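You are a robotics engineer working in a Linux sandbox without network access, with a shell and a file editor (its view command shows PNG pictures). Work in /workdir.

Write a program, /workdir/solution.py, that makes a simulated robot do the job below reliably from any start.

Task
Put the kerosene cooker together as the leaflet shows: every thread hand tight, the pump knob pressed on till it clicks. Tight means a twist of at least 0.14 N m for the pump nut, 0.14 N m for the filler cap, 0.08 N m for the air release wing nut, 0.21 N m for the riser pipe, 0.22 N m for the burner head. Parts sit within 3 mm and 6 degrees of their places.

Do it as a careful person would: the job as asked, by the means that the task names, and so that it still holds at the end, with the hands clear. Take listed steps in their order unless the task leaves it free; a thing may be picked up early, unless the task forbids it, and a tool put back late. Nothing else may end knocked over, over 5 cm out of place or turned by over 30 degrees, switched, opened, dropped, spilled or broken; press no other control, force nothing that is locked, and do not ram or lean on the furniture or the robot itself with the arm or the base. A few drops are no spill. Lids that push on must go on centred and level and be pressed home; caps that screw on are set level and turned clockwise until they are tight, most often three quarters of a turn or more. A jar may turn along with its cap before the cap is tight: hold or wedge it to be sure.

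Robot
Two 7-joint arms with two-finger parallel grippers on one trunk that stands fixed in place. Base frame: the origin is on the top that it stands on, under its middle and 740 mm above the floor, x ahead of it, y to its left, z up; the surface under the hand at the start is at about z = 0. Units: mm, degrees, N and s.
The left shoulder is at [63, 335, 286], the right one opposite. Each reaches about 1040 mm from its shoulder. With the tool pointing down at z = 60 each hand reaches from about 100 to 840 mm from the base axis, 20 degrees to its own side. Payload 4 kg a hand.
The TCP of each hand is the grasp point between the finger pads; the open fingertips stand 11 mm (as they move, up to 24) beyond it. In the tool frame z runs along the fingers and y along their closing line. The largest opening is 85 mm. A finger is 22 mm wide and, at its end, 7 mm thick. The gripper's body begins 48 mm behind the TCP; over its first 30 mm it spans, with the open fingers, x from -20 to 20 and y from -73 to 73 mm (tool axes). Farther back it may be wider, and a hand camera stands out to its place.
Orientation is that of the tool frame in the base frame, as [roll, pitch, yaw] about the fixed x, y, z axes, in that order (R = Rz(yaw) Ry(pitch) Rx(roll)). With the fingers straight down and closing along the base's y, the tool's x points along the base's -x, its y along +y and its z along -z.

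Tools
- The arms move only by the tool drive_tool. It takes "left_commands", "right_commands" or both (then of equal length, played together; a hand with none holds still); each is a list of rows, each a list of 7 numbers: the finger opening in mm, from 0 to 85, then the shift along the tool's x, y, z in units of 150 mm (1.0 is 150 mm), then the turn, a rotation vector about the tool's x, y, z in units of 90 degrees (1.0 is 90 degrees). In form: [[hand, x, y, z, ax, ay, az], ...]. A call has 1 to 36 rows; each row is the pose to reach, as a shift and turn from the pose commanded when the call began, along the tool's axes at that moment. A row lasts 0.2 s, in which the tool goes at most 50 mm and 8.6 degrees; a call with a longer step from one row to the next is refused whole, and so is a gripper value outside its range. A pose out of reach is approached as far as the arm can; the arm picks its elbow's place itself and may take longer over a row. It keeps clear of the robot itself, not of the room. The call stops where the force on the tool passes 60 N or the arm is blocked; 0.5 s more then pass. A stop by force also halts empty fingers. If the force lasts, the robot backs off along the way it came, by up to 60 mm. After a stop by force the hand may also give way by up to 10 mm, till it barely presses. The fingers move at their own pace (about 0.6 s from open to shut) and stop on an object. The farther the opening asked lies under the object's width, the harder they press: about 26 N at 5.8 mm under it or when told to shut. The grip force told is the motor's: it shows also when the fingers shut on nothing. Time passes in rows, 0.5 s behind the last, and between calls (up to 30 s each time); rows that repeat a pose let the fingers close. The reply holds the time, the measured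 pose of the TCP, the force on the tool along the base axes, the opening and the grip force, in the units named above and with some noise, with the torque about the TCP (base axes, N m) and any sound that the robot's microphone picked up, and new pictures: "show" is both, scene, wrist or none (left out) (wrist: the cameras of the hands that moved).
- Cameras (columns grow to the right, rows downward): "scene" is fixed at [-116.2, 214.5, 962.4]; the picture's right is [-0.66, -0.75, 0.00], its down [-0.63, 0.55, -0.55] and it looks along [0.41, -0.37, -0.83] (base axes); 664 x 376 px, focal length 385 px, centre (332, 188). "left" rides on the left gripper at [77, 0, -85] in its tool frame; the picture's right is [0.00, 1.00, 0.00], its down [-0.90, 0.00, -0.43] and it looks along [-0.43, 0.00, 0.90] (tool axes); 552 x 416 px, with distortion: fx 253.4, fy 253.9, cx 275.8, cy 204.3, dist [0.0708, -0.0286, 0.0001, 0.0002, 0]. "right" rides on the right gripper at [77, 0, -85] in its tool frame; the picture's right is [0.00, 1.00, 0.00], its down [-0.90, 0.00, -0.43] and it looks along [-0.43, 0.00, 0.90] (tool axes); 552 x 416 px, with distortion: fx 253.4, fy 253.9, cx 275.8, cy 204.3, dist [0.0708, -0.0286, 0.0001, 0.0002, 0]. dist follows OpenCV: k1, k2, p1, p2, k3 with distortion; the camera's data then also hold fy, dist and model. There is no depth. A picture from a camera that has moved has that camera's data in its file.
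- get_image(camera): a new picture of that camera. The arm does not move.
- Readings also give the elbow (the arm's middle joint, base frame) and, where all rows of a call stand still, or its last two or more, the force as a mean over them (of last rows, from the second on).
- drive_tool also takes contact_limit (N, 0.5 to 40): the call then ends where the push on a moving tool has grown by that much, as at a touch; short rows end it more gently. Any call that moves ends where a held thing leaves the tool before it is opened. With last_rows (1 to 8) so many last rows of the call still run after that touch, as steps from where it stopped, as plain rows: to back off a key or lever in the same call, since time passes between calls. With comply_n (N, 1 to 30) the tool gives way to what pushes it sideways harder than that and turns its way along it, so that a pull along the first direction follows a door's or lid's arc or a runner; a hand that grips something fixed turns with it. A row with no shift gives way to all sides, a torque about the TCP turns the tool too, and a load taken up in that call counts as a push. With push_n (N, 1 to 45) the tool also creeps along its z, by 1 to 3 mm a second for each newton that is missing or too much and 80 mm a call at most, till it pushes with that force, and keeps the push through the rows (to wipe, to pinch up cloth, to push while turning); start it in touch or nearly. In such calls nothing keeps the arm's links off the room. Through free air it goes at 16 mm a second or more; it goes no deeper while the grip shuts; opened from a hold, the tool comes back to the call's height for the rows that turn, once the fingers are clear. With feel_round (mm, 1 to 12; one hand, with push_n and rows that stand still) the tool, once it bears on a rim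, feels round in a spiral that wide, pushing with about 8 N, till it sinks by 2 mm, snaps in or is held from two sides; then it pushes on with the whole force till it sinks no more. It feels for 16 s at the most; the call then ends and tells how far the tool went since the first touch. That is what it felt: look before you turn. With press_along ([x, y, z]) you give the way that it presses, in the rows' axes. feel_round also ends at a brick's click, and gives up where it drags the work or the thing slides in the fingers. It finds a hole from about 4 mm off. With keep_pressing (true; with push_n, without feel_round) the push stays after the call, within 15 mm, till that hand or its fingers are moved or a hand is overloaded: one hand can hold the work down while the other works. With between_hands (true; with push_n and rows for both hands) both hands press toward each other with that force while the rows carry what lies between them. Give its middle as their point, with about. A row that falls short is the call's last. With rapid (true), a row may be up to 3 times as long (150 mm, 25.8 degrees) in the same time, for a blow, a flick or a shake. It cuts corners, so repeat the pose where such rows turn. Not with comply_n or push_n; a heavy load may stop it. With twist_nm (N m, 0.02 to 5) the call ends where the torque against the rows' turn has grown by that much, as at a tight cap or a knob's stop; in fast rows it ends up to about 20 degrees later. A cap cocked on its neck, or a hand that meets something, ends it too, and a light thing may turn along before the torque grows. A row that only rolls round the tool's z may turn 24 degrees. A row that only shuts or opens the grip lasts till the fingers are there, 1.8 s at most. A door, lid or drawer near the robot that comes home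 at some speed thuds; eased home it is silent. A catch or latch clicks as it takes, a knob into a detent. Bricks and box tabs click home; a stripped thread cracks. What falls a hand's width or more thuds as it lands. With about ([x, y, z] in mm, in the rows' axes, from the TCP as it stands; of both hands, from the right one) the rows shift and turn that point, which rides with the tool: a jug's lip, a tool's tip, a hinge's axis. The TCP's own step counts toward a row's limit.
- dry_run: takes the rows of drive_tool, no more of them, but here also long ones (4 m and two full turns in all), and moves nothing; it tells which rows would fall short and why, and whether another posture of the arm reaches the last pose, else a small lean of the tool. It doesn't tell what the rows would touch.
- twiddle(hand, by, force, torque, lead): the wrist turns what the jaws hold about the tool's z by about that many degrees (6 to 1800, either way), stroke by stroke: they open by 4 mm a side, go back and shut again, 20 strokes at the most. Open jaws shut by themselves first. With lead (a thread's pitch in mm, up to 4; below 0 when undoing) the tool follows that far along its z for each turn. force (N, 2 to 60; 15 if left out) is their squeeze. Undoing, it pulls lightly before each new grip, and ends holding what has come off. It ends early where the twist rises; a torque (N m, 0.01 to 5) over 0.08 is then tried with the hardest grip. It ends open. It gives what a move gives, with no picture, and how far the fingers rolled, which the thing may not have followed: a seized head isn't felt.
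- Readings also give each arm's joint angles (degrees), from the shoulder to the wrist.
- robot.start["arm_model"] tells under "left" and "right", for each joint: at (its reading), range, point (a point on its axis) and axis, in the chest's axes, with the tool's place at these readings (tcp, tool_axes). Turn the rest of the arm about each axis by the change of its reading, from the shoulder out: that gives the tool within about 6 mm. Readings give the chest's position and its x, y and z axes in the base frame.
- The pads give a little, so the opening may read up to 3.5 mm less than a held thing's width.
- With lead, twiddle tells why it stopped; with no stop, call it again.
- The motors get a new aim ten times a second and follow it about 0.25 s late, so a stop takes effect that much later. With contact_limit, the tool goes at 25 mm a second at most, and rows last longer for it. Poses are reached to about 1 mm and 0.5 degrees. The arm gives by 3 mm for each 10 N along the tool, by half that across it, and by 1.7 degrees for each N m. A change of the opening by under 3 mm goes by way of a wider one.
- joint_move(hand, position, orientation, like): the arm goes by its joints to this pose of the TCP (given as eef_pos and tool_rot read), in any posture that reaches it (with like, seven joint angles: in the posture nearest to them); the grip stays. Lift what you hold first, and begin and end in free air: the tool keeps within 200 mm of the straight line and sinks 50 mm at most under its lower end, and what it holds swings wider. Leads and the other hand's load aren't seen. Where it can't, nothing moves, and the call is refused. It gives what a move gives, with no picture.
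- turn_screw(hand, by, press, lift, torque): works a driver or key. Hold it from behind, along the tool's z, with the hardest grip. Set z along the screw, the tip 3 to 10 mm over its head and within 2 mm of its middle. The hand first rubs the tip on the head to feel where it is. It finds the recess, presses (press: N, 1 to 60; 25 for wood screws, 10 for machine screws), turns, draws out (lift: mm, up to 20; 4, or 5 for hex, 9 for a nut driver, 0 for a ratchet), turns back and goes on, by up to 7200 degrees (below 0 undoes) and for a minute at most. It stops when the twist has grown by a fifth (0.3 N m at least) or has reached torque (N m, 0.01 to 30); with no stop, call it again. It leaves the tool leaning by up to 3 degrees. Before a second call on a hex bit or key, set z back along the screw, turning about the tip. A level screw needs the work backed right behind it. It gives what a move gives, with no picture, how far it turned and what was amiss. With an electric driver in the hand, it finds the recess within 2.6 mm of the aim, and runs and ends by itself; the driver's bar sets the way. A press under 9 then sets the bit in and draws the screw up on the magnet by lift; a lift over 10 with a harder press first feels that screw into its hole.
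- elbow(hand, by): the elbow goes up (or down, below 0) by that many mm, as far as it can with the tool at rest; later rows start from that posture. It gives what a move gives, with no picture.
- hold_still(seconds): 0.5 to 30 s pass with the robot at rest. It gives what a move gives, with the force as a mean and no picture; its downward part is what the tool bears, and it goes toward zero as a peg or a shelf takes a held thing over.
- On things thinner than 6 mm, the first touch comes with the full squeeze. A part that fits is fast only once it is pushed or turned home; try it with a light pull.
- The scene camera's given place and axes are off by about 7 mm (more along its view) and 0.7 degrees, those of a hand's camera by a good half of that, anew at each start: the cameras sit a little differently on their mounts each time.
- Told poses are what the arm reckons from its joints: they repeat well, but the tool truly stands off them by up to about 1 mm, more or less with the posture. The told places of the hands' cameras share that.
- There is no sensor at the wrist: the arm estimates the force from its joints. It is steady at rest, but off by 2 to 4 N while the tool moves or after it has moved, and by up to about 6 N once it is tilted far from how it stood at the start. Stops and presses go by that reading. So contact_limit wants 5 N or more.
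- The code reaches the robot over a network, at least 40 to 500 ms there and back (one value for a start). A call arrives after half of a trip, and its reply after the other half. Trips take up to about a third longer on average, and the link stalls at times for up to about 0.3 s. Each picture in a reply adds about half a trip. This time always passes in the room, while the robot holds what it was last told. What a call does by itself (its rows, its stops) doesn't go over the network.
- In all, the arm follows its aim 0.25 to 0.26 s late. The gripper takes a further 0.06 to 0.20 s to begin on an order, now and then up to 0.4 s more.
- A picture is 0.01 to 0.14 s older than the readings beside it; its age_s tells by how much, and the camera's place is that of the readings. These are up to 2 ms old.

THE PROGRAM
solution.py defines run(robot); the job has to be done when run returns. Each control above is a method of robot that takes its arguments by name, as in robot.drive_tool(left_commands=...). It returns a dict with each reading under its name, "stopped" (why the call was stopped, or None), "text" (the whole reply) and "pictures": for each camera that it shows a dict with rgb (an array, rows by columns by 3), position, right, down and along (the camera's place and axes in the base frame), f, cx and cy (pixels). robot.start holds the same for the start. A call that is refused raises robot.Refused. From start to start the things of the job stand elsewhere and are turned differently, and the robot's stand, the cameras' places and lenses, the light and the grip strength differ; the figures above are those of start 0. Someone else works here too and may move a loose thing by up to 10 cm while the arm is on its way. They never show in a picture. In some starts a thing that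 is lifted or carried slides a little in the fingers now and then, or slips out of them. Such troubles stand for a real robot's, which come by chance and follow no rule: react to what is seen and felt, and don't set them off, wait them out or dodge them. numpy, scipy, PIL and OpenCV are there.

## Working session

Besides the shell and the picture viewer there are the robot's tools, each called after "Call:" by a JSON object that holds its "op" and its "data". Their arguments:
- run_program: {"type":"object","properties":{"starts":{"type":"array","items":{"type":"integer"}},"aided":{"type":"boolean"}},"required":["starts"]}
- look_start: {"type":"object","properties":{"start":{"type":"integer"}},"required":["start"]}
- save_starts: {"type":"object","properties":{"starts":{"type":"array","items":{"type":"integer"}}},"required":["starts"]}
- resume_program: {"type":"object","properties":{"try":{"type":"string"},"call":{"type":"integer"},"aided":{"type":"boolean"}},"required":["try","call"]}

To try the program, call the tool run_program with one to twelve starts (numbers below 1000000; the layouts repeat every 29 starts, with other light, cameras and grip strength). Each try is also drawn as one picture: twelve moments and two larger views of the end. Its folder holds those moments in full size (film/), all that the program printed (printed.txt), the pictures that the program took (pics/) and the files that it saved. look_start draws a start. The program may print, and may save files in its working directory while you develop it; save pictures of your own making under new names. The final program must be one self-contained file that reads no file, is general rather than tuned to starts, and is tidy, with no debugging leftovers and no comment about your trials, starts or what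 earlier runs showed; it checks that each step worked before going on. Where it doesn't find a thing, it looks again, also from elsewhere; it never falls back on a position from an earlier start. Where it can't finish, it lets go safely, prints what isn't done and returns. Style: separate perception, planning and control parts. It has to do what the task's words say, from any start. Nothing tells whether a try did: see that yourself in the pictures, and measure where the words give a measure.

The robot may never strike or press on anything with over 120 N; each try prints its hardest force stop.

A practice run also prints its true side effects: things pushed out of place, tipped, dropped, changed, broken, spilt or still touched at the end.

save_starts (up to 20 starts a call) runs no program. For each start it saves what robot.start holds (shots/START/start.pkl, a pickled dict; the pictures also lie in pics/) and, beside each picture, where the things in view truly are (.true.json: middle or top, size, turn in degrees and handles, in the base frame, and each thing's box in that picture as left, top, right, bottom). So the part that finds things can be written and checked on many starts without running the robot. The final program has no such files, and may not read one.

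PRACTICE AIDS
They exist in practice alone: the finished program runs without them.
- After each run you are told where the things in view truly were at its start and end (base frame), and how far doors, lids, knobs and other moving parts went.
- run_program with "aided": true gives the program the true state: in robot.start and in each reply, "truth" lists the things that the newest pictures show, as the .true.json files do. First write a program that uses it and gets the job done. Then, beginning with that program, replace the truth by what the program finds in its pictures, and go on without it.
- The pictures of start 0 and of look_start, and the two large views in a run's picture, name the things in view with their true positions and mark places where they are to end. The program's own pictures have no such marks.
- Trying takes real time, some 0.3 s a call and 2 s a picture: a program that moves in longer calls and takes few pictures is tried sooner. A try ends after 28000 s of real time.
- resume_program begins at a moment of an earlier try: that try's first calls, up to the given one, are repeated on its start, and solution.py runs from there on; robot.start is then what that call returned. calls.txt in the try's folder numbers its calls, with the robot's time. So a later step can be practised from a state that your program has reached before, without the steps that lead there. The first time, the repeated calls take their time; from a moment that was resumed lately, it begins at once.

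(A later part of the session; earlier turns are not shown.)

```bash
cd /workdir/src; cat m_bench.py
```

```text
# =============================================================================
# Control: getting about, and keeping track of where things are
# =============================================================================

class Bench:
    """Both arms in their room."""

    AHEAD = np.array([400.0, 0.0, 0.0])     # where the search for the work begins

    def __init__(self, robot):
        self.arms = [Arm(robot, side) for side in ("left", "right")]
        self.room = Room([arm.linkage.foot for arm in self.arms])
        self.cameras, self.tank, self.fitted, self.mirages = [], None, {}, []

    def arm_of(self, linkage):
        return next(arm for arm in self.arms if arm.linkage is linkage)

    def partner(self, arm):
        return next(other for other in self.arms if other is not arm)

    def route(self, arm, goal):
        return plan_route(self.room, arm.linkage, Posture(arm.joints, arm.aim), goal, arm.opening, arm.cargo, self.partner(arm).outline)

    def park(self, arm, busy):
        """Move an arm aside if that brings it clearly farther from some points."""
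        def crowding(joints):
            return np.sum(np.maximum(0, 1 - cdist(skeleton(arm.linkage, joints)[0][14:], busy).min(1) / 330) ** 2)

        outward, now = np.sign(arm.linkage.foot[1]), crowding(arm.joints)
        poses = [hand_down(arm.linkage.foot + out * bearing(outward * side) + CRUISE * Z, outward * side)
                 for out in (300, 420) for side in range(-45, 106, 15)]
        goals = [goal for goal in (posture(arm.linkage, pose) for pose in poses) if goal and self.is_free(arm, goal)
                 and crowding(goal.joints) < 0.7 * now - 0.1]
        for goal in sorted(goals, key=lambda goal: crowding(goal.joints) + abs(goal.joints[0] - arm.joints[0]) / 300)[:6]:
            route = self.route(arm, goal)
            if not route.blocked and route.trespass < 10:
                return arm.follow(route)

    def travel(self, arm, pose, daring=True):
        """Bring a tool to a pose, with the other arm out of the way; only a daring move may graze what no picture showed."""
        goal = posture(arm.linkage, pose)
        if goal is None:
            raise Setback(f"the {arm.side} arm can't reach the place")
        way = np.linspace(arm.joints, goal.joints, 5)
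        self.park(self.partner(arm), np.concatenate([skeleton(arm.linkage, joints)[0][14:] for joints in way]))
        route = self.route(arm, goal)
        if route.blocked or route.trespass > 10 and not daring:
            raise Setback(f"the {arm.side} arm has no free way")
        arm.follow(route)

    def is_free(self, arm, goal):
        """Whether a posture is known to be clear of everything but the other arm, which can make way."""
        column = beads([self.partner(arm).linkage.foot, self.partner(arm).linkage.foot + 600 * Z])
        return (self.room.trespass(carry(goal.pose, hand_points(85.0)) - 10 * Z) == 0 and self.room.clearance(goal.pose, 85.0) > 15
                and robot_gap(arm.linkage, goal.joints, 85.0, column) > 10)

    def look(self, arm):
        view = arm.look().mask_fingers()
        self.room.carve(view)
        self.room.refresh()
        return view

    def view_from(self, arm, pose):
        """A picture from a pose, or None if the hand can't get there safely."""
        goal = posture(arm.linkage, pose)
        if goal is None or not self.is_free(arm, goal):
            return None
        try:
            self.travel(arm, pose, daring=False)
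            if arm.opening < 85:
                arm.grip(85)
            return self.look(arm)
        except Setback:
            return None

    def explore(self, coverage, middle, radius, count, thorough=False):
        """Take up to so many pictures of the table around a point, each from where it adds most."""
        views = []
        for _ in range(count):
            for linkage, pose in coverage.ranked(middle, radius, thorough):
                view = self.view_from(self.arm_of(linkage), pose)
                if view:
                    coverage.add(view, linkage)
                    views.append(view)
                    break
            else:
                break
        return views

    def first_views(self, arm):
        """Look around on the spot, and learn from the pictures how the camera sits and how it sees the table."""
        roll, views = turn(Z, -60 * np.sign(arm.joints[6] * arm.linkage.signs[6])), []
        for opening in (85, 45, 12):
            arm.drive(straight_line(arm.aim, arm.aim @ roll, 1) if views else [], opening)
            views.append(arm.look())
        calibrate_on_pads(views)
        arm.lens.learn_table([view.mask_fingers() for view in views])
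        for view in views:
            self.room.carve(view)
        self.room.refresh()
        self.cameras.append((arm.linkage, views[0]))
        return views

    def tank_views(self, arm):
        """Look at the tank from all around, and correct the camera's mount by it."""
        out = (self.tank.middle - arm.linkage.foot) * [1, 1, 0]
        stand = arm.linkage.foot + unit(out) * np.clip(np.linalg.norm(out), 260, 640) + 175 * Z
        if flat_distance(stand, self.tank.middle) > 130:
            return []
        rolls = sorted((-120, 0, 120), key=lambda roll: roll * arm.joints[6] * arm.linkage.signs[6])
        views = list(filter(None, (self.view_from(arm, hand_down(stand, heading(out) + roll)) for roll in rolls)))
        if len(views) > 1:
            self.tank.pose = calibrate_on_tank(views, self.tank.pose, self.room.apart_from(self.tank))
        return views

    def survey(self):
        """Find the tank and everything that belongs to it."""
        views = [view for arm in self.arms for view in self.first_views(arm)]
        coverage = Coverage(self.room, self.cameras, views)
        for radius in (450, 600, 800):
            views += self.explore(coverage, self.AHEAD, radius, 5)
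            self.tank = find_large(views, Chart(views, self.AHEAD, radius + 150, 5.0), TANK, [])
            if self.tank and self.tank.quality > LIKELY:
                break
        else:
            raise Impasse("the tank is nowhere to be seen")
        self.room.add(self.tank)
        views += self.explore(coverage, self.tank.middle, 600, 12)
        self.list_large(views, (BOARD, RACK, PAN_SUPPORT), self.tank.middle, 750)
        for arm in self.arms:
            views += self.tank_views(arm)
        self.list_large(views, (BOARD, RACK, PAN_SUPPORT), self.tank.middle, 750)
        self.list_small(views, SMALL_PARTS, self.tank.middle, 630)

    def loose(self, *kinds):
        return [thing for thing in self.room.things if thing.kind in kinds and thing not in self.fitted]

    def list_large(self, views, kinds, middle, radius):
        """Find some large things anew around a point, and the rods with their holder."""
        chart = Chart(views, middle, radius, 5.0)
        for kind in kinds:
            stale = self.loose(kind) + [rod for rod in self.loose(*RODS) if kind is RACK and tilt_of(rod.pose) < 30]
            scenery = [thing for thing in self.room.things if thing not in stale]
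            found = find_large(views, chart, kind, scenery)
            if found and found.quality > DOUBTFUL:
                self.room.remove(*stale)
                self.room.add(found, *(find_rods(views, found, scenery + [found]) if kind is RACK else ()))

    def list_small(self, views, kinds, middle, radius):
        """Find some small parts anew around a point."""
        def is_open(spot):
            return open_ground(spot) and all(flat_distance(spot, mirage.middle) > 25 for mirage in self.mirages if mirage.kind in kinds)

        self.room.remove(*self.loose(*kinds))
        open_ground = self.room.open_ground()
        for thing in find_small(views, Chart(views, middle, radius), kinds, self.room.things, is_open):
            self.room.add(thing, *stand_under(thing, self.room.things))

    def likeliest_loose(self, kind):
        return max(self.loose(kind), key=lambda thing: thing.quality, default=None)

    def locate(self, kind):
        """The likeliest loose part of a kind; it is searched for if none is known."""
        thing = self.likeliest_loose(kind)
        if thing and kind in SMALL_PARTS and thing.quality < LIKELY:
            thing = self.scrutinise(thing)
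        return thing or self.search(kind)

    def search(self, kind, spot=None):
        """Look for a part around the spot where it was lost, if there is one, and then all over the table."""
        coverage, views = Coverage(self.room, self.cameras, []), []
        nearby = [] if spot is None else [(spot, 140, 2, SURE), (spot, 140, 2, LIKELY), (spot, 300, 5, LIKELY)]
        for middle, radius, count, least in nearby + [(self.tank.middle, 650, 14, DOUBTFUL)] + [(self.tank.middle, 650, 0, DOUBTFUL)] * 3:
            views += self.explore(coverage, middle, radius, count, thorough=True)
            found = self.recognise(views, kind, middle, radius) if views else None
            if found and least < found.quality < SURE and kind in SMALL_PARTS:
                found = self.scrutinise(found)
            if found and found.quality > least:
                return found
        raise Impasse(f"the {kind.name} is nowhere to be seen")

    def recognise(self, views, kind, spot, radius):
        """Bring what is known of a kind of part up to date from pictures around a spot; tell the likeliest."""
        if kind is PAN_SUPPORT:
            self.list_large(views, [kind], spot, radius + kind.radius)
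        elif kind in SMALL_PARTS:
            self.list_small(views, [kind], spot, radius)
        else:
            self.list_large(views, [RACK], spot, radius + RACK.radius)
            lying = find_lying_rod(views, Chart(views, spot, radius + kind.radius), kind, self.room.things)
            if lying and lying.quality > LIKELY:
                self.room.remove(*(rod for rod in self.loose(kind) if overlap(rod, lying) and tilt_of(rod.pose) > 30))
                self.room.add(lying)
                return lying
        return self.likeliest_loose(kind)

    def scrutinise(self, thing):
        """Take a near look at a doubtful part from wherever is safe; tell it if it proves real."""
        stands = ((arm, hand_down(thing.middle - back * bearing(side) + height * Z, side))
                  for height, back in ((130, 0), (210, -40)) for arm in sorted(self.arms, key=lambda arm: flat_distance(arm.linkage.foot, thing.middle))
                  for side in heading(thing.middle - arm.linkage.foot) + np.array([0, 80, -80, 160]))
        view = next(filter(None, (self.view_from(*stand) for stand in stands)), None)
        seen = view and find_again([view], thing, self.room.apart_from(thing))
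        self.room.remove(thing)
        if seen and seen.quality > LIKELY:
            self.room.add(seen)
            return seen
        self.mirages.append(thing)
        return None

    def confirm(self, thing, views):
        """The part as near pictures show it."""
        seen = find_again(views, thing, self.room.apart_from(thing))
        self.room.remove(thing)
        unmoved = seen and thing.quality > SURE and np.linalg.norm(seen.middle - thing.middle) < 4
        if not seen or seen.quality < LIKELY - 0.1 * unmoved:
            raise Setback("it isn't where it was seen", thing.middle)
        seen.quality = max(seen.quality, thing.quality * unmoved)
        self.room.add(seen)
        return seen

    def count_as_fitted(self, thing):
        self.fitted[thing] = inverse(self.tank.pose) @ thing.pose
        self.room.remove(thing)
        self.room.add(thing)

    def sight_cooker(self, view, in_front):
        """Bring the pose of the tank and of all that is on it up to date."""
        found = find_cooker(view, self.tank.pose, [(thing.kind, place) for thing, place in self.fitted.items()], in_front)
        if found.quality < DOUBTFUL:
            raise Setback("the cooker can't be made out")
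        self.tank.pose = found.pose
        for thing, place in self.fitted.items():
            thing.pose = found.pose @ place
        self.room.refresh()
```

```bash
cd /workdir/src; cat n_job.py; cat ../trace.py; cat ../rp.py
```

```text
# =============================================================================
# Control: putting the cooker together
# =============================================================================

SQUEEZE = 8.0           # how far under a part's width the fingers are told to shut
FIRM_TWIST = 0.3        # N m: more than any thread needs, and less than turns the tank along
PECKS = (0, 1.8, -1.8, 3.6, -3.6)   # where along the pads to try a part that lands on a rim
ATTEMPTS = 10


class Job:
    def __init__(self, robot):
        self.bench = Bench(robot)
        self.planner = Planner(self.bench.room, [arm.linkage for arm in self.bench.arms])
        self.last_used = None

    def carry_out(self, step):
        """Fetch the part for a step and mount it; after a setback, find it again and start over."""
        lost, staged = None, False
        for _ in range(ATTEMPTS):
            try:
                self.put_back()
                thing, lost = self.bench.locate(step.kind) if lost is None else self.recover(step, lost), None
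                if not step.needs_force and self.is_seated(thing, step):
                    return self.bench.count_as_fitted(thing)
                arm, plan = self.take(thing, step, staged)
                if plan.spot is None:
                    return self.mount(arm, step)
                self.set_down(arm, plan.spot)
                staged = True
            except Setback as setback:
                print(f"{step.kind.name}: {setback}")
                lost, staged = lost if setback.spot is None else setback.spot, False
        raise Impasse(f"the {step.kind.name} could not be mounted")

    def recover(self, step, spot):
        """Find a part that was lost at a spot; if that was over its seat, it may have dropped onto it."""
        arm = self.bench.arm_of(self.last_used)
        if max(flat_distance(point, self.seat_of(step)[:3, 3]) for point in (spot, arm.aim[:3, 3])) < 75:
            self.back_off(arm, step.kind.holds[0].width + SEAT_GAP)
            seen = self.look_at_seat(arm, step)
            if seen.quality > LIKELY:
                self.bench.room.add(seen)
                return seen
        return self.bench.search(step.kind, spot)

    def plan(self, thing, step, staged):
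        """How to take a part; one that was set down for a better grip shouldn't be set down the same way again."""
        for most_tilt in [tilt_of(thing.pose) - 45] * staged + [tilt_of(thing.pose) + 10]:
            plan = self.planner.choose(thing, step, self.bench.tank.pose, most_tilt, self.last_used)
            if plan:
                return plan
        self.bench.room.remove(thing)
        raise Setback("there is no way to take it", thing.middle)

    def take(self, thing, step, staged):
        """Close in on a part, looking at it on the way, and lift it; tell the arm and its plan."""
        views = []
        for allowed in (6, 6, 9, 12):
            plan = self.plan(thing, step, staged)
            arm, part, self.last_used = self.bench.arm_of(plan.linkage), plan.part, plan.linkage
            views = [view for view in views[-2:] if view.lens is arm.lens]
            arm.grip(plan.grip.hold.width + PICK_GAP)
            self.bench.travel(arm, self.planner.stand_off(arm.linkage, part @ plan.grip.pose).pose)
            for nearer in (False, True):
                if nearer:
                    arm.glide(part @ plan.grip.pose @ shift(z=-45))
                views.append(self.bench.look(arm))
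                thing = self.bench.confirm(thing, views)
                part = turned_like(thing.kind, thing.pose, plan.part)
                if pose_gap(part, plan.part, thing.kind.radius) > allowed:
                    break
            else:
                self.lift(arm, thing, part, plan.grip)
                return arm, plan
        raise Setback("the pictures of it don't agree")

    def lift(self, arm, thing, part, grip):
        tool, opening = part @ grip.pose, arm.opening
        arrived = not arm.probe(tool, 10, pace=5) or pose_gap(arm.pose, tool, 0) < 2
        if arrived:
            arm.grip(grip.hold.width - SQUEEZE)
        if not arrived or not arm.holds(grip.hold) or arm.width > grip.hold.width + 2.5:
            arm.grip(opening)
            arm.glide(tool @ shift(z=-60))
            raise Setback("the fingers didn't close on it" if arrived else "the hand met something on the way to it")
        held = inverse(arm.pose) @ part
        arm.load = Load(thing.kind, grip, shift(*(held - inverse(grip.pose))[:3, 3] * [1, 0, 1]) @ inverse(grip.pose), part)
        self.bench.room.remove(thing)
        arm.glide((raised(arm.linkage, tool, self.planner.lift_needed(thing.kind, part)) or self.planner.stand_off(arm.linkage, tool)).pose, 20)

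    def check_hold(self, arm):
        """Look at the part in a hand, which may have slid; tell the view."""
        view = arm.look().mask_fingers()
        seen = find_in_hand(view, arm.load.kind, arm.load.held, self.bench.room.things)
        if seen.quality > DOUBTFUL:
            arm.load.held = seen.pose
        return view

    def back_off(self, arm, opening):
        """Let go, and draw the hand back."""
        arm.load = None
        if arm.opening < opening:
            arm.grip(opening)
        if posture(arm.linkage, arm.aim @ shift(z=-45)):
            arm.glide(arm.aim @ shift(z=-45), 15)

    def lower(self, arm, height, give, offsets=(0,)):
        """Lower the held part until it rests within `give` of a height, trying it at some offsets along the pads."""
        start, aside = arm.aim, unit(np.cross(arm.aim[:3, 1], Z))

        def excess():
            return (arm.pose @ arm.load.held)[2, 3] - height

        for offset in offsets:
            if offset:
                arm.glide(shift(z=start[2, 3] - arm.aim[2, 3]) @ arm.aim, 8)
                arm.glide(shift(*offset * aside) @ start)
            if arm.probe(shift(z=-excess() - 6) @ arm.aim, 6) and excess() <= give:
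                return True
        return False

    def set_down(self, arm, spot):
        """Stand the held part on the table, or a rod in its hole."""
        load, in_hole = arm.load, arm.load.kind in RODS and tilt_of(spot) < 30
        self.bench.travel(arm, shift(z=45) @ spot @ inverse(load.held))
        self.check_hold(arm)
        arm.glide(shift(z=38 if in_hole else 8) @ spot @ inverse(load.held))
        self.lower(arm, spot[2, 3], 15, PECKS if in_hole else (0,))
        self.bench.room.add(Thing(load.kind, spot))
        self.back_off(arm, load.grip.hold.width + SEAT_GAP)

    def put_back(self):
        """Return whatever a failed attempt has left in a hand."""
        for arm in self.bench.arms:
            if arm.load:
                self.set_down(arm, arm.load.origin)

    def mount(self, arm, step):
        opening = arm.load.grip.hold.width + SEAT_GAP
        spin, sweep = self.insert(arm, step)
        screwing = step.thread and Screwing(arm, step, spin, sweep)
        if screwing:
            screwing.tighten()
        elif step.needs_force:
            self.click_home(arm)
        self.back_off(arm, opening)
        arm.lift_elbow()
        seen = self.verify(arm, step)
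        if screwing and seen.quality > LIKELY and not self.is_seated(seen, step):
            screwing.undo()
        if not screwing and (seen.quality < MISSING or seen.quality > LIKELY and not self.is_seated(seen, step)):
            raise Setback("it doesn't sit in its place", seen.middle)
        self.bench.count_as_fitted(seen if seen.quality > LIKELY else Thing(step.kind, self.seat_of(step) @ turn(Z, spin)))

    def align(self, arm, step):
        """Bring the held part to just above what it goes onto; tell its turn there and the sweep of a stroke."""
        load, tank = arm.load, self.bench.tank

        def tool(height):
            return tank.pose @ shift(*step.at, step.entry + height) @ turn(Z, spin) @ inverse(load.held)

        for _ in range(4):
            slid = pose_gap(inverse(load.held), load.grip.pose, 30) > 3
            cost, spin, sweep = self.planner.seating(arm.linkage, Grip(load.grip.hold, inverse(load.held), 1) if slid else load.grip, step, tank.pose)
            if cost == math.inf:
                raise Setback("this grip can't seat it")
            self.bench.travel(arm, tool(HOVER))
            for height, lower, allowed in ((HOVER, 7, 6), (7, 2.5, 2.5)):
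                view = self.check_hold(arm)
                self.bench.sight_cooker(view, [(load.kind.solids, view.tool @ load.held)])
                if pose_gap(arm.aim, tool(height), 20) > allowed:
                    break
                arm.glide(tool(lower), 8)
            else:
                return spin, sweep
        raise Setback("it can't be lined up")

    def insert(self, arm, step):
        """Lower the held part until it rests on its seat or thread; tell its turn and the sweep of a stroke."""
        for by_feel in (False, False, True, True):
            spin, sweep = self.align(arm, step)
            start = arm.aim
            if self.lower(arm, step.seat, step.give, (0,) if by_feel else PECKS):
                return spin, sweep
            if by_feel:
                arm.feel_round()
                if self.lower(arm, step.seat, step.give):
                    return spin, sweep
            arm.glide(shift(z=start[2, 3] - arm.aim[2, 3] + 10) @ arm.aim, 8)
        raise Setback("it doesn't go on")

    def click_home(self, arm):
        for force in (18, 30):
            arm.probe(shift(z=-16) @ arm.aim, force)
            if any("snap" in sound for sound in arm.sounds[-4:]):
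                return
        arm.glide(shift(z=30) @ arm.aim, 8)
        raise Setback("it doesn't click")

    def seat_of(self, step):
        return self.bench.tank.pose @ step.place

    def is_seated(self, thing, step):
        return np.linalg.norm((thing.pose - self.seat_of(step))[:3, 3]) < 2.5 and tilt_of(thing.pose) < 5

    def look_at_seat(self, arm, step):
        view = arm.look().mask_fingers()
        self.bench.sight_cooker(view, [(step.kind.solids, self.seat_of(step))])
        return find_on_cooker(view, step.kind, self.seat_of(step), self.bench.room.things)

    def verify(self, arm, step):
        """The part as it sits on the cooker; if the picture leaves doubt, look again from farther up."""
        seen = self.look_at_seat(arm, step)
        if seen.quality < DOUBTFUL or not self.is_seated(seen, step):
            higher = raised(arm.linkage, arm.aim, 45)
            if higher:
                arm.glide(higher.pose)
                seen = max(seen, self.look_at_seat(arm, step), key=lambda thing: thing.quality)
        return seen

    def stand_clear(self):
        """Put down what a hand still holds, and take both hands away from the work."""
        for arm in self.bench.arms:
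            try:
                if arm.load:
                    self.set_down(arm, arm.load.origin)
                if self.bench.tank:
                    self.bench.park(arm, beads([self.bench.tank.middle, self.bench.tank.middle + 500 * Z]))
            except Setback as setback:
                print(f"while standing clear: {setback}")


class Screwing:
    """Turns a part that rests on its thread, stroke by stroke."""

    def __init__(self, arm, step, spin, sweep):
        self.arm, self.step, self.load, self.hold = arm, step, arm.load, arm.load.grip.hold
        self.first, self.last, self.angle, self.turned = spin, spin - sweep, spin, 0.0
        self.frame = shift(*(arm.aim @ arm.load.held)[:3, 3]) @ turn(Z, heading((arm.aim @ arm.load.held)[:3, 0]) - spin)
        self.grip = inverse(arm.load.held)
        self.needed = 360 * step.thread.travel / step.thread.pitch

    def sunk(self, turned):
        return shift(z=-np.clip(turned, 0, self.needed) * self.step.thread.pitch / 360) @ self.frame

    def stroke(self, end, limit=FIRM_TWIST):
        """Turn the part until an angle or a twist is reached, and let go of it; tell whether it resisted."""
        arm, turned = self.arm, self.turned + self.angle - end
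        poses = arc(shift(z=-0.5) @ self.sunk(turned), self.grip, self.angle, end, gently=turned > self.needed - 120)
        stopped = arm.drive(poses + poses[-1:], twist_nm=limit)
        if stopped:
            middle = (self.angle + end) / 2
            end = middle + heading((inverse(self.frame @ turn(Z, middle)) @ arm.aim @ inverse(self.grip))[:3, 0])
        self.turned, self.angle, twist = self.turned + self.angle - end, end, arm.twist
        arm.load = None
        arm.grip(turning_width(self.step.kind, self.hold) + SEAT_GAP)
        return stopped or twist - arm.twist > FIRM_TWIST

    def take_hold(self, start):
        """Turn the open hand back to an angle, or as far as a flat part allows, and close it again."""
        arm, period = self.arm, self.step.kind.period
        if not self.hold.is_round:
            start = self.angle + period * int((start - self.angle) / period + 0.03 * np.sign(start - self.angle))
        self.grip, self.frame[2, 3] = self.load.grip.pose, self.step.seat + self.step.thread.travel
        poses = arc(self.sunk(self.turned), self.grip, self.angle, start)
        stopped = arm.drive(straight_line(arm.aim, poses[0], 10) + poses[1:], self.hold.width - SQUEEZE)
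        self.angle, self.load.held = start, inverse(self.grip)
        if stopped or not arm.holds(self.hold):
            raise Setback("the fingers lost it between two strokes", self.frame[:3, 3])
        arm.load = self.load

    def tighten(self):
        """Go on until the part has twice met resistance at the end of its thread, or the pads have long been slipping on it."""
        at_end = in_a_row = 0
        while self.turned < self.needed + 720:
            slipping = self.hold.is_round and self.turned > self.needed + 90
            end = max(self.last, self.angle - 40) if in_a_row else self.last
            resisted = self.stroke(end, self.step.thread.tight + 0.05 if slipping else FIRM_TWIST)
            at_end += resisted and self.turned > 0.85 * self.needed
            in_a_row = (in_a_row + 1) * resisted
            if 2 in (at_end, in_a_row):
                return None if self.turned > 0.6 * self.needed else self.undo()
            self.take_hold(self.first)
        if self.comes_off():
            raise Setback("the thread didn't catch")

    def comes_off(self):
        """Pull lightly at the part; if it stays, let go of it."""
        arm, start = self.arm, self.arm.aim
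        if not arm.probe(shift(z=self.step.entry + 10 - (start @ self.load.held)[2, 3]) @ start, 7):
            return True
        arm.load = None
        arm.drive([start], self.hold.width + SEAT_GAP)
        return False

    def undo(self):
        """Unscrew a part that has jammed, and lift it off."""
        self.turned = min(self.turned, self.needed)
        for _ in range(2 + int((self.turned + 100) / (self.first - self.last))):
            self.take_hold(self.last)
            self.stroke(self.first, 2 * FIRM_TWIST)
        self.take_hold(self.angle)
        if self.comes_off():
            raise Setback("it jammed on the thread")
        raise Impasse(f"the {self.step.kind.name} neither goes home nor comes off")


def run(robot):
    job, steps = Job(robot), list(STEPS)
    try:
        job.bench.survey()
        while steps:
            job.carry_out(steps[0])
            print(f"{steps.pop(0).kind.name}: done")
    except (Setback, Impasse) as trouble:
        print(f"Stopped: {trouble}. Not done: {', '.join(step.kind.name for step in steps)}.")
    job.stand_clear()


# ---- dev tracing (not part of the final program) ----
import pickle as _pk, time as _time, traceback as _tb, io as _io, os as _os, resource as _res
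_G = globals(); _LOG = open('log.txt', 'w'); _S = dict(t=0.0, calls=0, truth=None, kind=None, views=0); _REC = open('rec.pkl', 'wb')
np.set_printoptions(precision=1, suppress=True, linewidth=220)
def _log(*a): print('%6.1f #%d' % (_S['t'], _S['calls']), *a, file=_LOG, flush=True)
class _P(_pk.Pickler):
    def persistent_id(s, o):
        if isinstance(o, Kind): return ('kind', o.name)
        if isinstance(o, type) and _G.get(o.__name__) is o and o.__module__ == __name__: return ('class', o.__name__)
        if isinstance(o, View) and hasattr(o, 'no'): return ('view', o.no, o.lens.mount.tolist(), None if o.lens.table is None else o.lens.table.tolist())
        if o is _S.get('robot'): return ('robot',)
def _rec(*o): _P(_REC).dump(o); _REC.flush()
def _th(t): return 'None' if t is None else f'{t.kind.name[-9:]} q{t.quality:.2f} n{t.edges} {t.middle} t{tilt_of(t.pose):.1f}'
def _true(name=None):
    return [(t['centre'], t['tilt']) + ((t['yaw'],) if 'tank' in t['name'] else ()) for t in _S['truth'] or [] if t['name'] == (name or _S['kind'])] if _S['truth'] else ''
def _wrap(owner, name, after=None, before=None):
    f = owner[name] if isinstance(owner, dict) else getattr(owner, name)
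    def g(*a, **k):
        if before: before(*a, **k)
        t0 = _time.process_time(); r = f(*a, **k); _S['cpu'] = _time.process_time() - t0
        if after: after(r, *a, **k)
        return r
    owner.__setitem__(name, g) if isinstance(owner, dict) else setattr(owner, name, g)
def _noted(r, arm, reply):
    _S['t'] = reply['time_s']
    if reply.get('truth'): _S['truth'] = reply['truth']
    if reply.get('heard'): _log('HEARD', reply['heard'])
    if reply.get('stopped') and 'as much as was asked' not in reply['stopped'] and 'torque grew' not in reply['stopped']: _log('STOPPED', arm.side, reply['stopped'][:140], arm.pose[:3, 3], reply[arm.side + '_ft_force'])
    if arm.fell_short and _S.get('control') != 'elbow': _log('SHORT', [v for k, v in reply.items() if 'out of reach' in k], arm.joints)
    arm.force = reply[arm.side + '_ft_force']; _S['tw'] = _S.get('tw', [0])[-3:] + [arm.twist]
_wrap(Arm, 'note', _noted)
class _Abort(BaseException): pass
def _count(arm, control, **k):
    if _S['t'] > _CFG.get('time', 2200) or _os.path.exists('/workdir/STOP') or _S.get('setbacks', 0) > _CFG.get('setbacks', 12): raise _Abort()
    _S['calls'] += 1; _S['control'] = control
_wrap(Arm, 'call', before=_count)
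def _looked(v, arm):
    v.no = _S['views']; _S['views'] += 1; p = arm.reply['pictures'][arm.side]
    _rec('view', v.no, arm.side, {**p, 'rgb': cv2.imencode('.png', np.asarray(p['rgb']))[1].tobytes()}, v.tool, v.width, arm.reply.get('truth'), _S['t'])
_wrap(Arm, 'look', _looked)
_init = Setback.__init__
def _sb(s, m, spot=None): _init(s, m, spot); _S['setbacks'] = _S.get('setbacks', 0) + (not any(f.name == 'view_from' for f in _tb.extract_stack())); _log('SETBACK', m, spot, '<'.join(f.name for f in _tb.extract_stack()[-2::-1] if f.name != 'g').split('<carry_out')[0][:50])
Setback.__init__ = _sb
_wrap(Arm, 'follow', lambda r, arm, route: _log('  went', arm.side, arm.aim[:3, 3], len(route.postures), 'tres', route.trespass, arm.joints.round()))
_wrap(Arm, 'probe', lambda r, arm, pose, force, **k: _log('  probe', force, r, 'left %.1f' % pose_gap(arm.pose, pose, 0), 'part', (arm.pose @ arm.load.held)[:3, 3] if arm.load else '', arm.force))
_wrap(Arm, 'feel_round', lambda r, arm: _log('  felt', arm.pose[:3, 3], arm.reply['text'][-200:].replace('\n', ' ') if 0 else {k: v for k, v in arm.reply.items() if not k.startswith(('left_', 'right_', 'chest', 'text', 'pictures', 'truth', 'time'))}))
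def _recorded(name, show):
    def after(r, *a, **k): _log(' ', name, 'v%d' % (_S['views'] - 1), show(r, *a), '%.1fs' % _S['cpu'])
    _wrap(_G, name, after, lambda *a, **k: _rec('call', name, a, k))
_recorded('find_again', lambda r, views, thing, *a: f'{_th(r)} moved {r.middle - thing.middle if r else 0} {_true()}')
_recorded('find_in_hand', lambda r, view, kind, held, *a: f'q{r.quality:.2f} n{r.edges} d{(r.pose - held)[:3, 3]} r{rotation_vector(r.pose @ inverse(held))} at {carry(view.tool @ r.pose, kind.middle)} {_true()}')
_recorded('find_cooker', lambda r, view, tank, *a: f'q{r.quality:.2f} n{r.edges} d{(r.pose - tank)[:3, 3]} at {r.pose[:3, 3]} {heading(r.pose[:3, 0]):.1f} {_true("cooker tank")}')
_recorded('find_on_cooker', lambda r, view, kind, seat, *a: f'{_th(r)} d{(r.pose - seat)[:3, 3]} {_true()}')
_wrap(_G, 'find_large', lambda r, *a: _log('  large', _th(r), '%.1fs' % _S['cpu']))
_wrap(_G, 'find_lying_rod', lambda r, *a: _log('  lying', _th(r), '%.1fs' % _S['cpu']))
_wrap(_G, 'find_rods', lambda r, *a: _log('  rods', [_th(t) for t in r]))
_wrap(_G, 'find_small', lambda r, *a: _log('  small %.1fs' % _S['cpu'], *('\n      ' + _th(t) for t in r)))
_wrap(Planner, 'choose', lambda p, pl, *a: _log('  plan', p and ('LR'[pl.linkages.index(p.linkage)], round(p.cost, 1), 'lean %.0f' % tilt_of(p.grip.pose @ turn(X, 180)), None if p.spot is None else (p.spot[:3, 3], round(tilt_of(p.spot)))), '%.1fs' % _S['cpu']))
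_wrap(Job, 'lift', lambda r, job, arm, *a: _log('  lifted', arm.width, arm.squeeze, arm.load.held[:3, 3]))
_wrap(Screwing, 'stroke', lambda r, s, *a: _log('  stroke %.0f/%.0f' % (s.turned, s.needed), 'RESISTED' if r else '', 'twist %.2f' % (_S['tw'][-2] - _S['tw'][-1]), s.arm.pose[:3, 3], s.arm.joints[[2, 6]]))
_wrap(Bench, 'search', before=lambda b, kind, spot=None: _log('SEARCH', kind.name, spot))
def _step(job, step):
    _S['kind'] = step.kind.name; _log('==', step.kind.name, 'cpu %.0f' % _time.process_time(), 'mem %d' % (_res.getrusage(_res.RUSAGE_SELF).ru_maxrss // 1024), _time.strftime('%H:%M:%S'))
    b = _io.BytesIO(); keep = [(a.reply, a.sounds) for a in job.bench.arms]
    for a in job.bench.arms: a.reply = None
    _P(b).dump(job); _rec('state', STEPS.index(step), _S['calls'], b.getvalue())
    for a, (r, s) in zip(job.bench.arms, keep): a.reply = r
_wrap(Job, 'carry_out', before=_step)
import json as _js
_ALL = _js.load(open('/workdir/devcfg.json')); _CFG = {**_ALL.get('all', {}), **_ALL.get(_os.getcwd().split('start')[-1], {})}
ATTEMPTS = _CFG.get('attempts', ATTEMPTS)
def _yaw(arm):
    arm.drive([arm.aim], show='wrist'); return [(t['name'][-5:], t['yaw'], t['foot_top_z']) for t in _S['truth'] or [] if t['name'] in (_S['kind'], 'cooker tank', 'riser pipe')]
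def _measure(r, s):
    if not _CFG.get('measure') or not s.hold.is_round or abs(s.grip[2, 2]) < 0.999: return
    arm = s.arm; s.take_hold(s.first); arm.load = None; arm.grip(s.hold.width + 7); _log('  MEASURE', _yaw(arm), heading(arm.pose[:3, 0]))
    for tq in (s.step.thread.tight, s.step.thread.tight + 0.1):
        rep = arm.call('twiddle', hand=arm.side, by=20, torque=tq, lead=1.5); arm.aim, arm.opening = arm.pose, arm.width
        _log('  MEASURE', tq, rep['stopped'], rep.get('fingers rolled'), rep.get('strokes'), 'hd %.0f' % heading(arm.pose[:3, 0]), arm.width, _yaw(arm))
_wrap(Screwing, 'tighten', _measure)
class _U(_pk.Unpickler):
    def persistent_load(s, p):
        return {'kind': lambda: next(k for k in _G.values() if isinstance(k, Kind) and k.name == p[1]), 'class': lambda: _G[p[1]], 'robot': lambda: _S['robot'], 'view': lambda: _view(*p[1:])}[p[0]]()
    def find_class(s, m, n): return _G[n] if n in _G and isinstance(_G[n], type) and _G[n].__module__ == __name__ else super().find_class(m, n)
def _view(no, mount, table):
    _, _, side, p, tool, width, *_ = _S['old'][no]; lens = Lens(np.array(mount)); lens.table = None if table is None else np.float32(table)
    v = View({**p, 'rgb': cv2.imdecode(np.frombuffer(p['rgb'], np.uint8), 1)}, lens, tool, width).mask_fingers(); v.no = no; return v
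def _resumed(robot, folder, index):
    f = open(f'/workdir/runs/{folder}/rec.pkl', 'rb'); _S['old'] = {}
    while True:
        r = _U(f).load()
        if r[0] == 'view': _S['old'][r[1]] = r; _rec(*r); _S['views'] = r[1] + 1
        if r[0] == 'state' and r[1] == index: break
    job = _U(_io.BytesIO(r[3])).load(); _S['calls'] = r[2]; del _S['old']
    for a in job.bench.arms: a.note(robot.start)
    return job
def _dev(robot):
    if 'resume' in _CFG: job = _resumed(robot, _CFG['resume'], _CFG['steps'][0])
    else: job = Job(robot); job.bench.survey()
    for k in _CFG['steps']:
        try: job.carry_out(STEPS[k]); _log('DONE', STEPS[k].kind.name)
        except Impasse as e: _log('IMPASSE', e)
    job.stand_clear()
_run = run
def run(robot):
    _S['robot'] = robot; _log('pid', _os.getpid(), _os.getcwd(), _time.strftime('%H:%M:%S'))
    try: (_dev if 'steps' in _CFG else _run)(robot)
    except _Abort: _log('ABORT'); print('watchdog')
    except BaseException: _log(_tb.format_exc()); raise
    finally: _log('END cpu %.0f' % _time.process_time(), _time.strftime('%H:%M:%S'))
# replay loader for runs/*/rec.pkl
exec(open('pre.py').read())
class _U(pickle.Unpickler):
    def persistent_load(s,p):
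        return {'kind':lambda:next(k for k in globals().values() if isinstance(k,Kind) and k.name==p[1]),'class':lambda:globals()[p[1]],'robot':lambda:None,'view':lambda:s.rec.view(*p[1:])}[p[0]]()
    def find_class(s,m,n): return globals()[n] if n in globals() and isinstance(globals()[n],type) and globals()[n].__module__==__name__ else super().find_class(m,n)
class Rec:
    """.calls: list of (name, last view no, offset); .get(i) -> args"""
    def __init__(s,run):
        s.f=open(f'runs/{run}/rec.pkl','rb'); s.raw={}; s.calls=[]; s.states={}; s.lazy=True; last=-1
        while True:
            at=s.f.tell()
            try: r=s._load(s.f)
            except (EOFError,pickle.UnpicklingError): break
            if r[0]=='view': s.raw[r[1]]=r; last=r[1]
            elif r[0]=='call': s.calls.append((r[1],last,at))
            elif r[0]=='state': s.states[r[1]]=r
        s.lazy=False
    def _load(s,f): u=_U(f); u.rec=s; return u.load()
    def view(s,no,mount=None,table=None):
        if s.lazy: s.__dict__.setdefault('lens',{})[no]=(mount,table); return None
        _,_,side,p,tool,width,truth,t=s.raw[no]
        if mount is None: mount,table=s.lens[max([k for k in s.lens if s.raw[k][2]==side],key=lambda k:-abs(k-no))]
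        lens=Lens(np.array(mount)); lens.table=None if table is None else np.float32(table)
        v=View({**p,'rgb':cv2.imdecode(np.frombuffer(p['rgb'],np.uint8),1)},lens,tool,width).mask_fingers(); v.no=no; v.truth=truth; v.side=side; v.t=t; return v
    def args(s,name,no):
        at=next(a for n,l,a in s.calls if n==name and l==no); s.f.seek(at); return s._load(s.f)[2]
    def nos(s,name): return [l for n,l,a in s.calls if n==name]
    def job(s,k):
        import io; return s._load(io.BytesIO(s.states[k][3]))
def true_near(v,kind,p):
    c=[t for t in v.truth or [] if t['name']==kind.name]
    return min(c,key=lambda t:np.linalg.norm(np.array(t['centre'])-p),default=None)
def grid(ims,n):
    h=max(i.shape[0] for i in ims); w=max(i.shape[1] for i in ims); ims=[np.pad(i,((0,h-i.shape[0]),(0,w-i.shape[1]),(0,0))) for i in ims]
    ims+=[np.zeros_like(ims[0])]*(-len(ims)%n); return np.vstack([np.hstack(ims[k:k+n]) for k in range(0,len(ims),n)])
```

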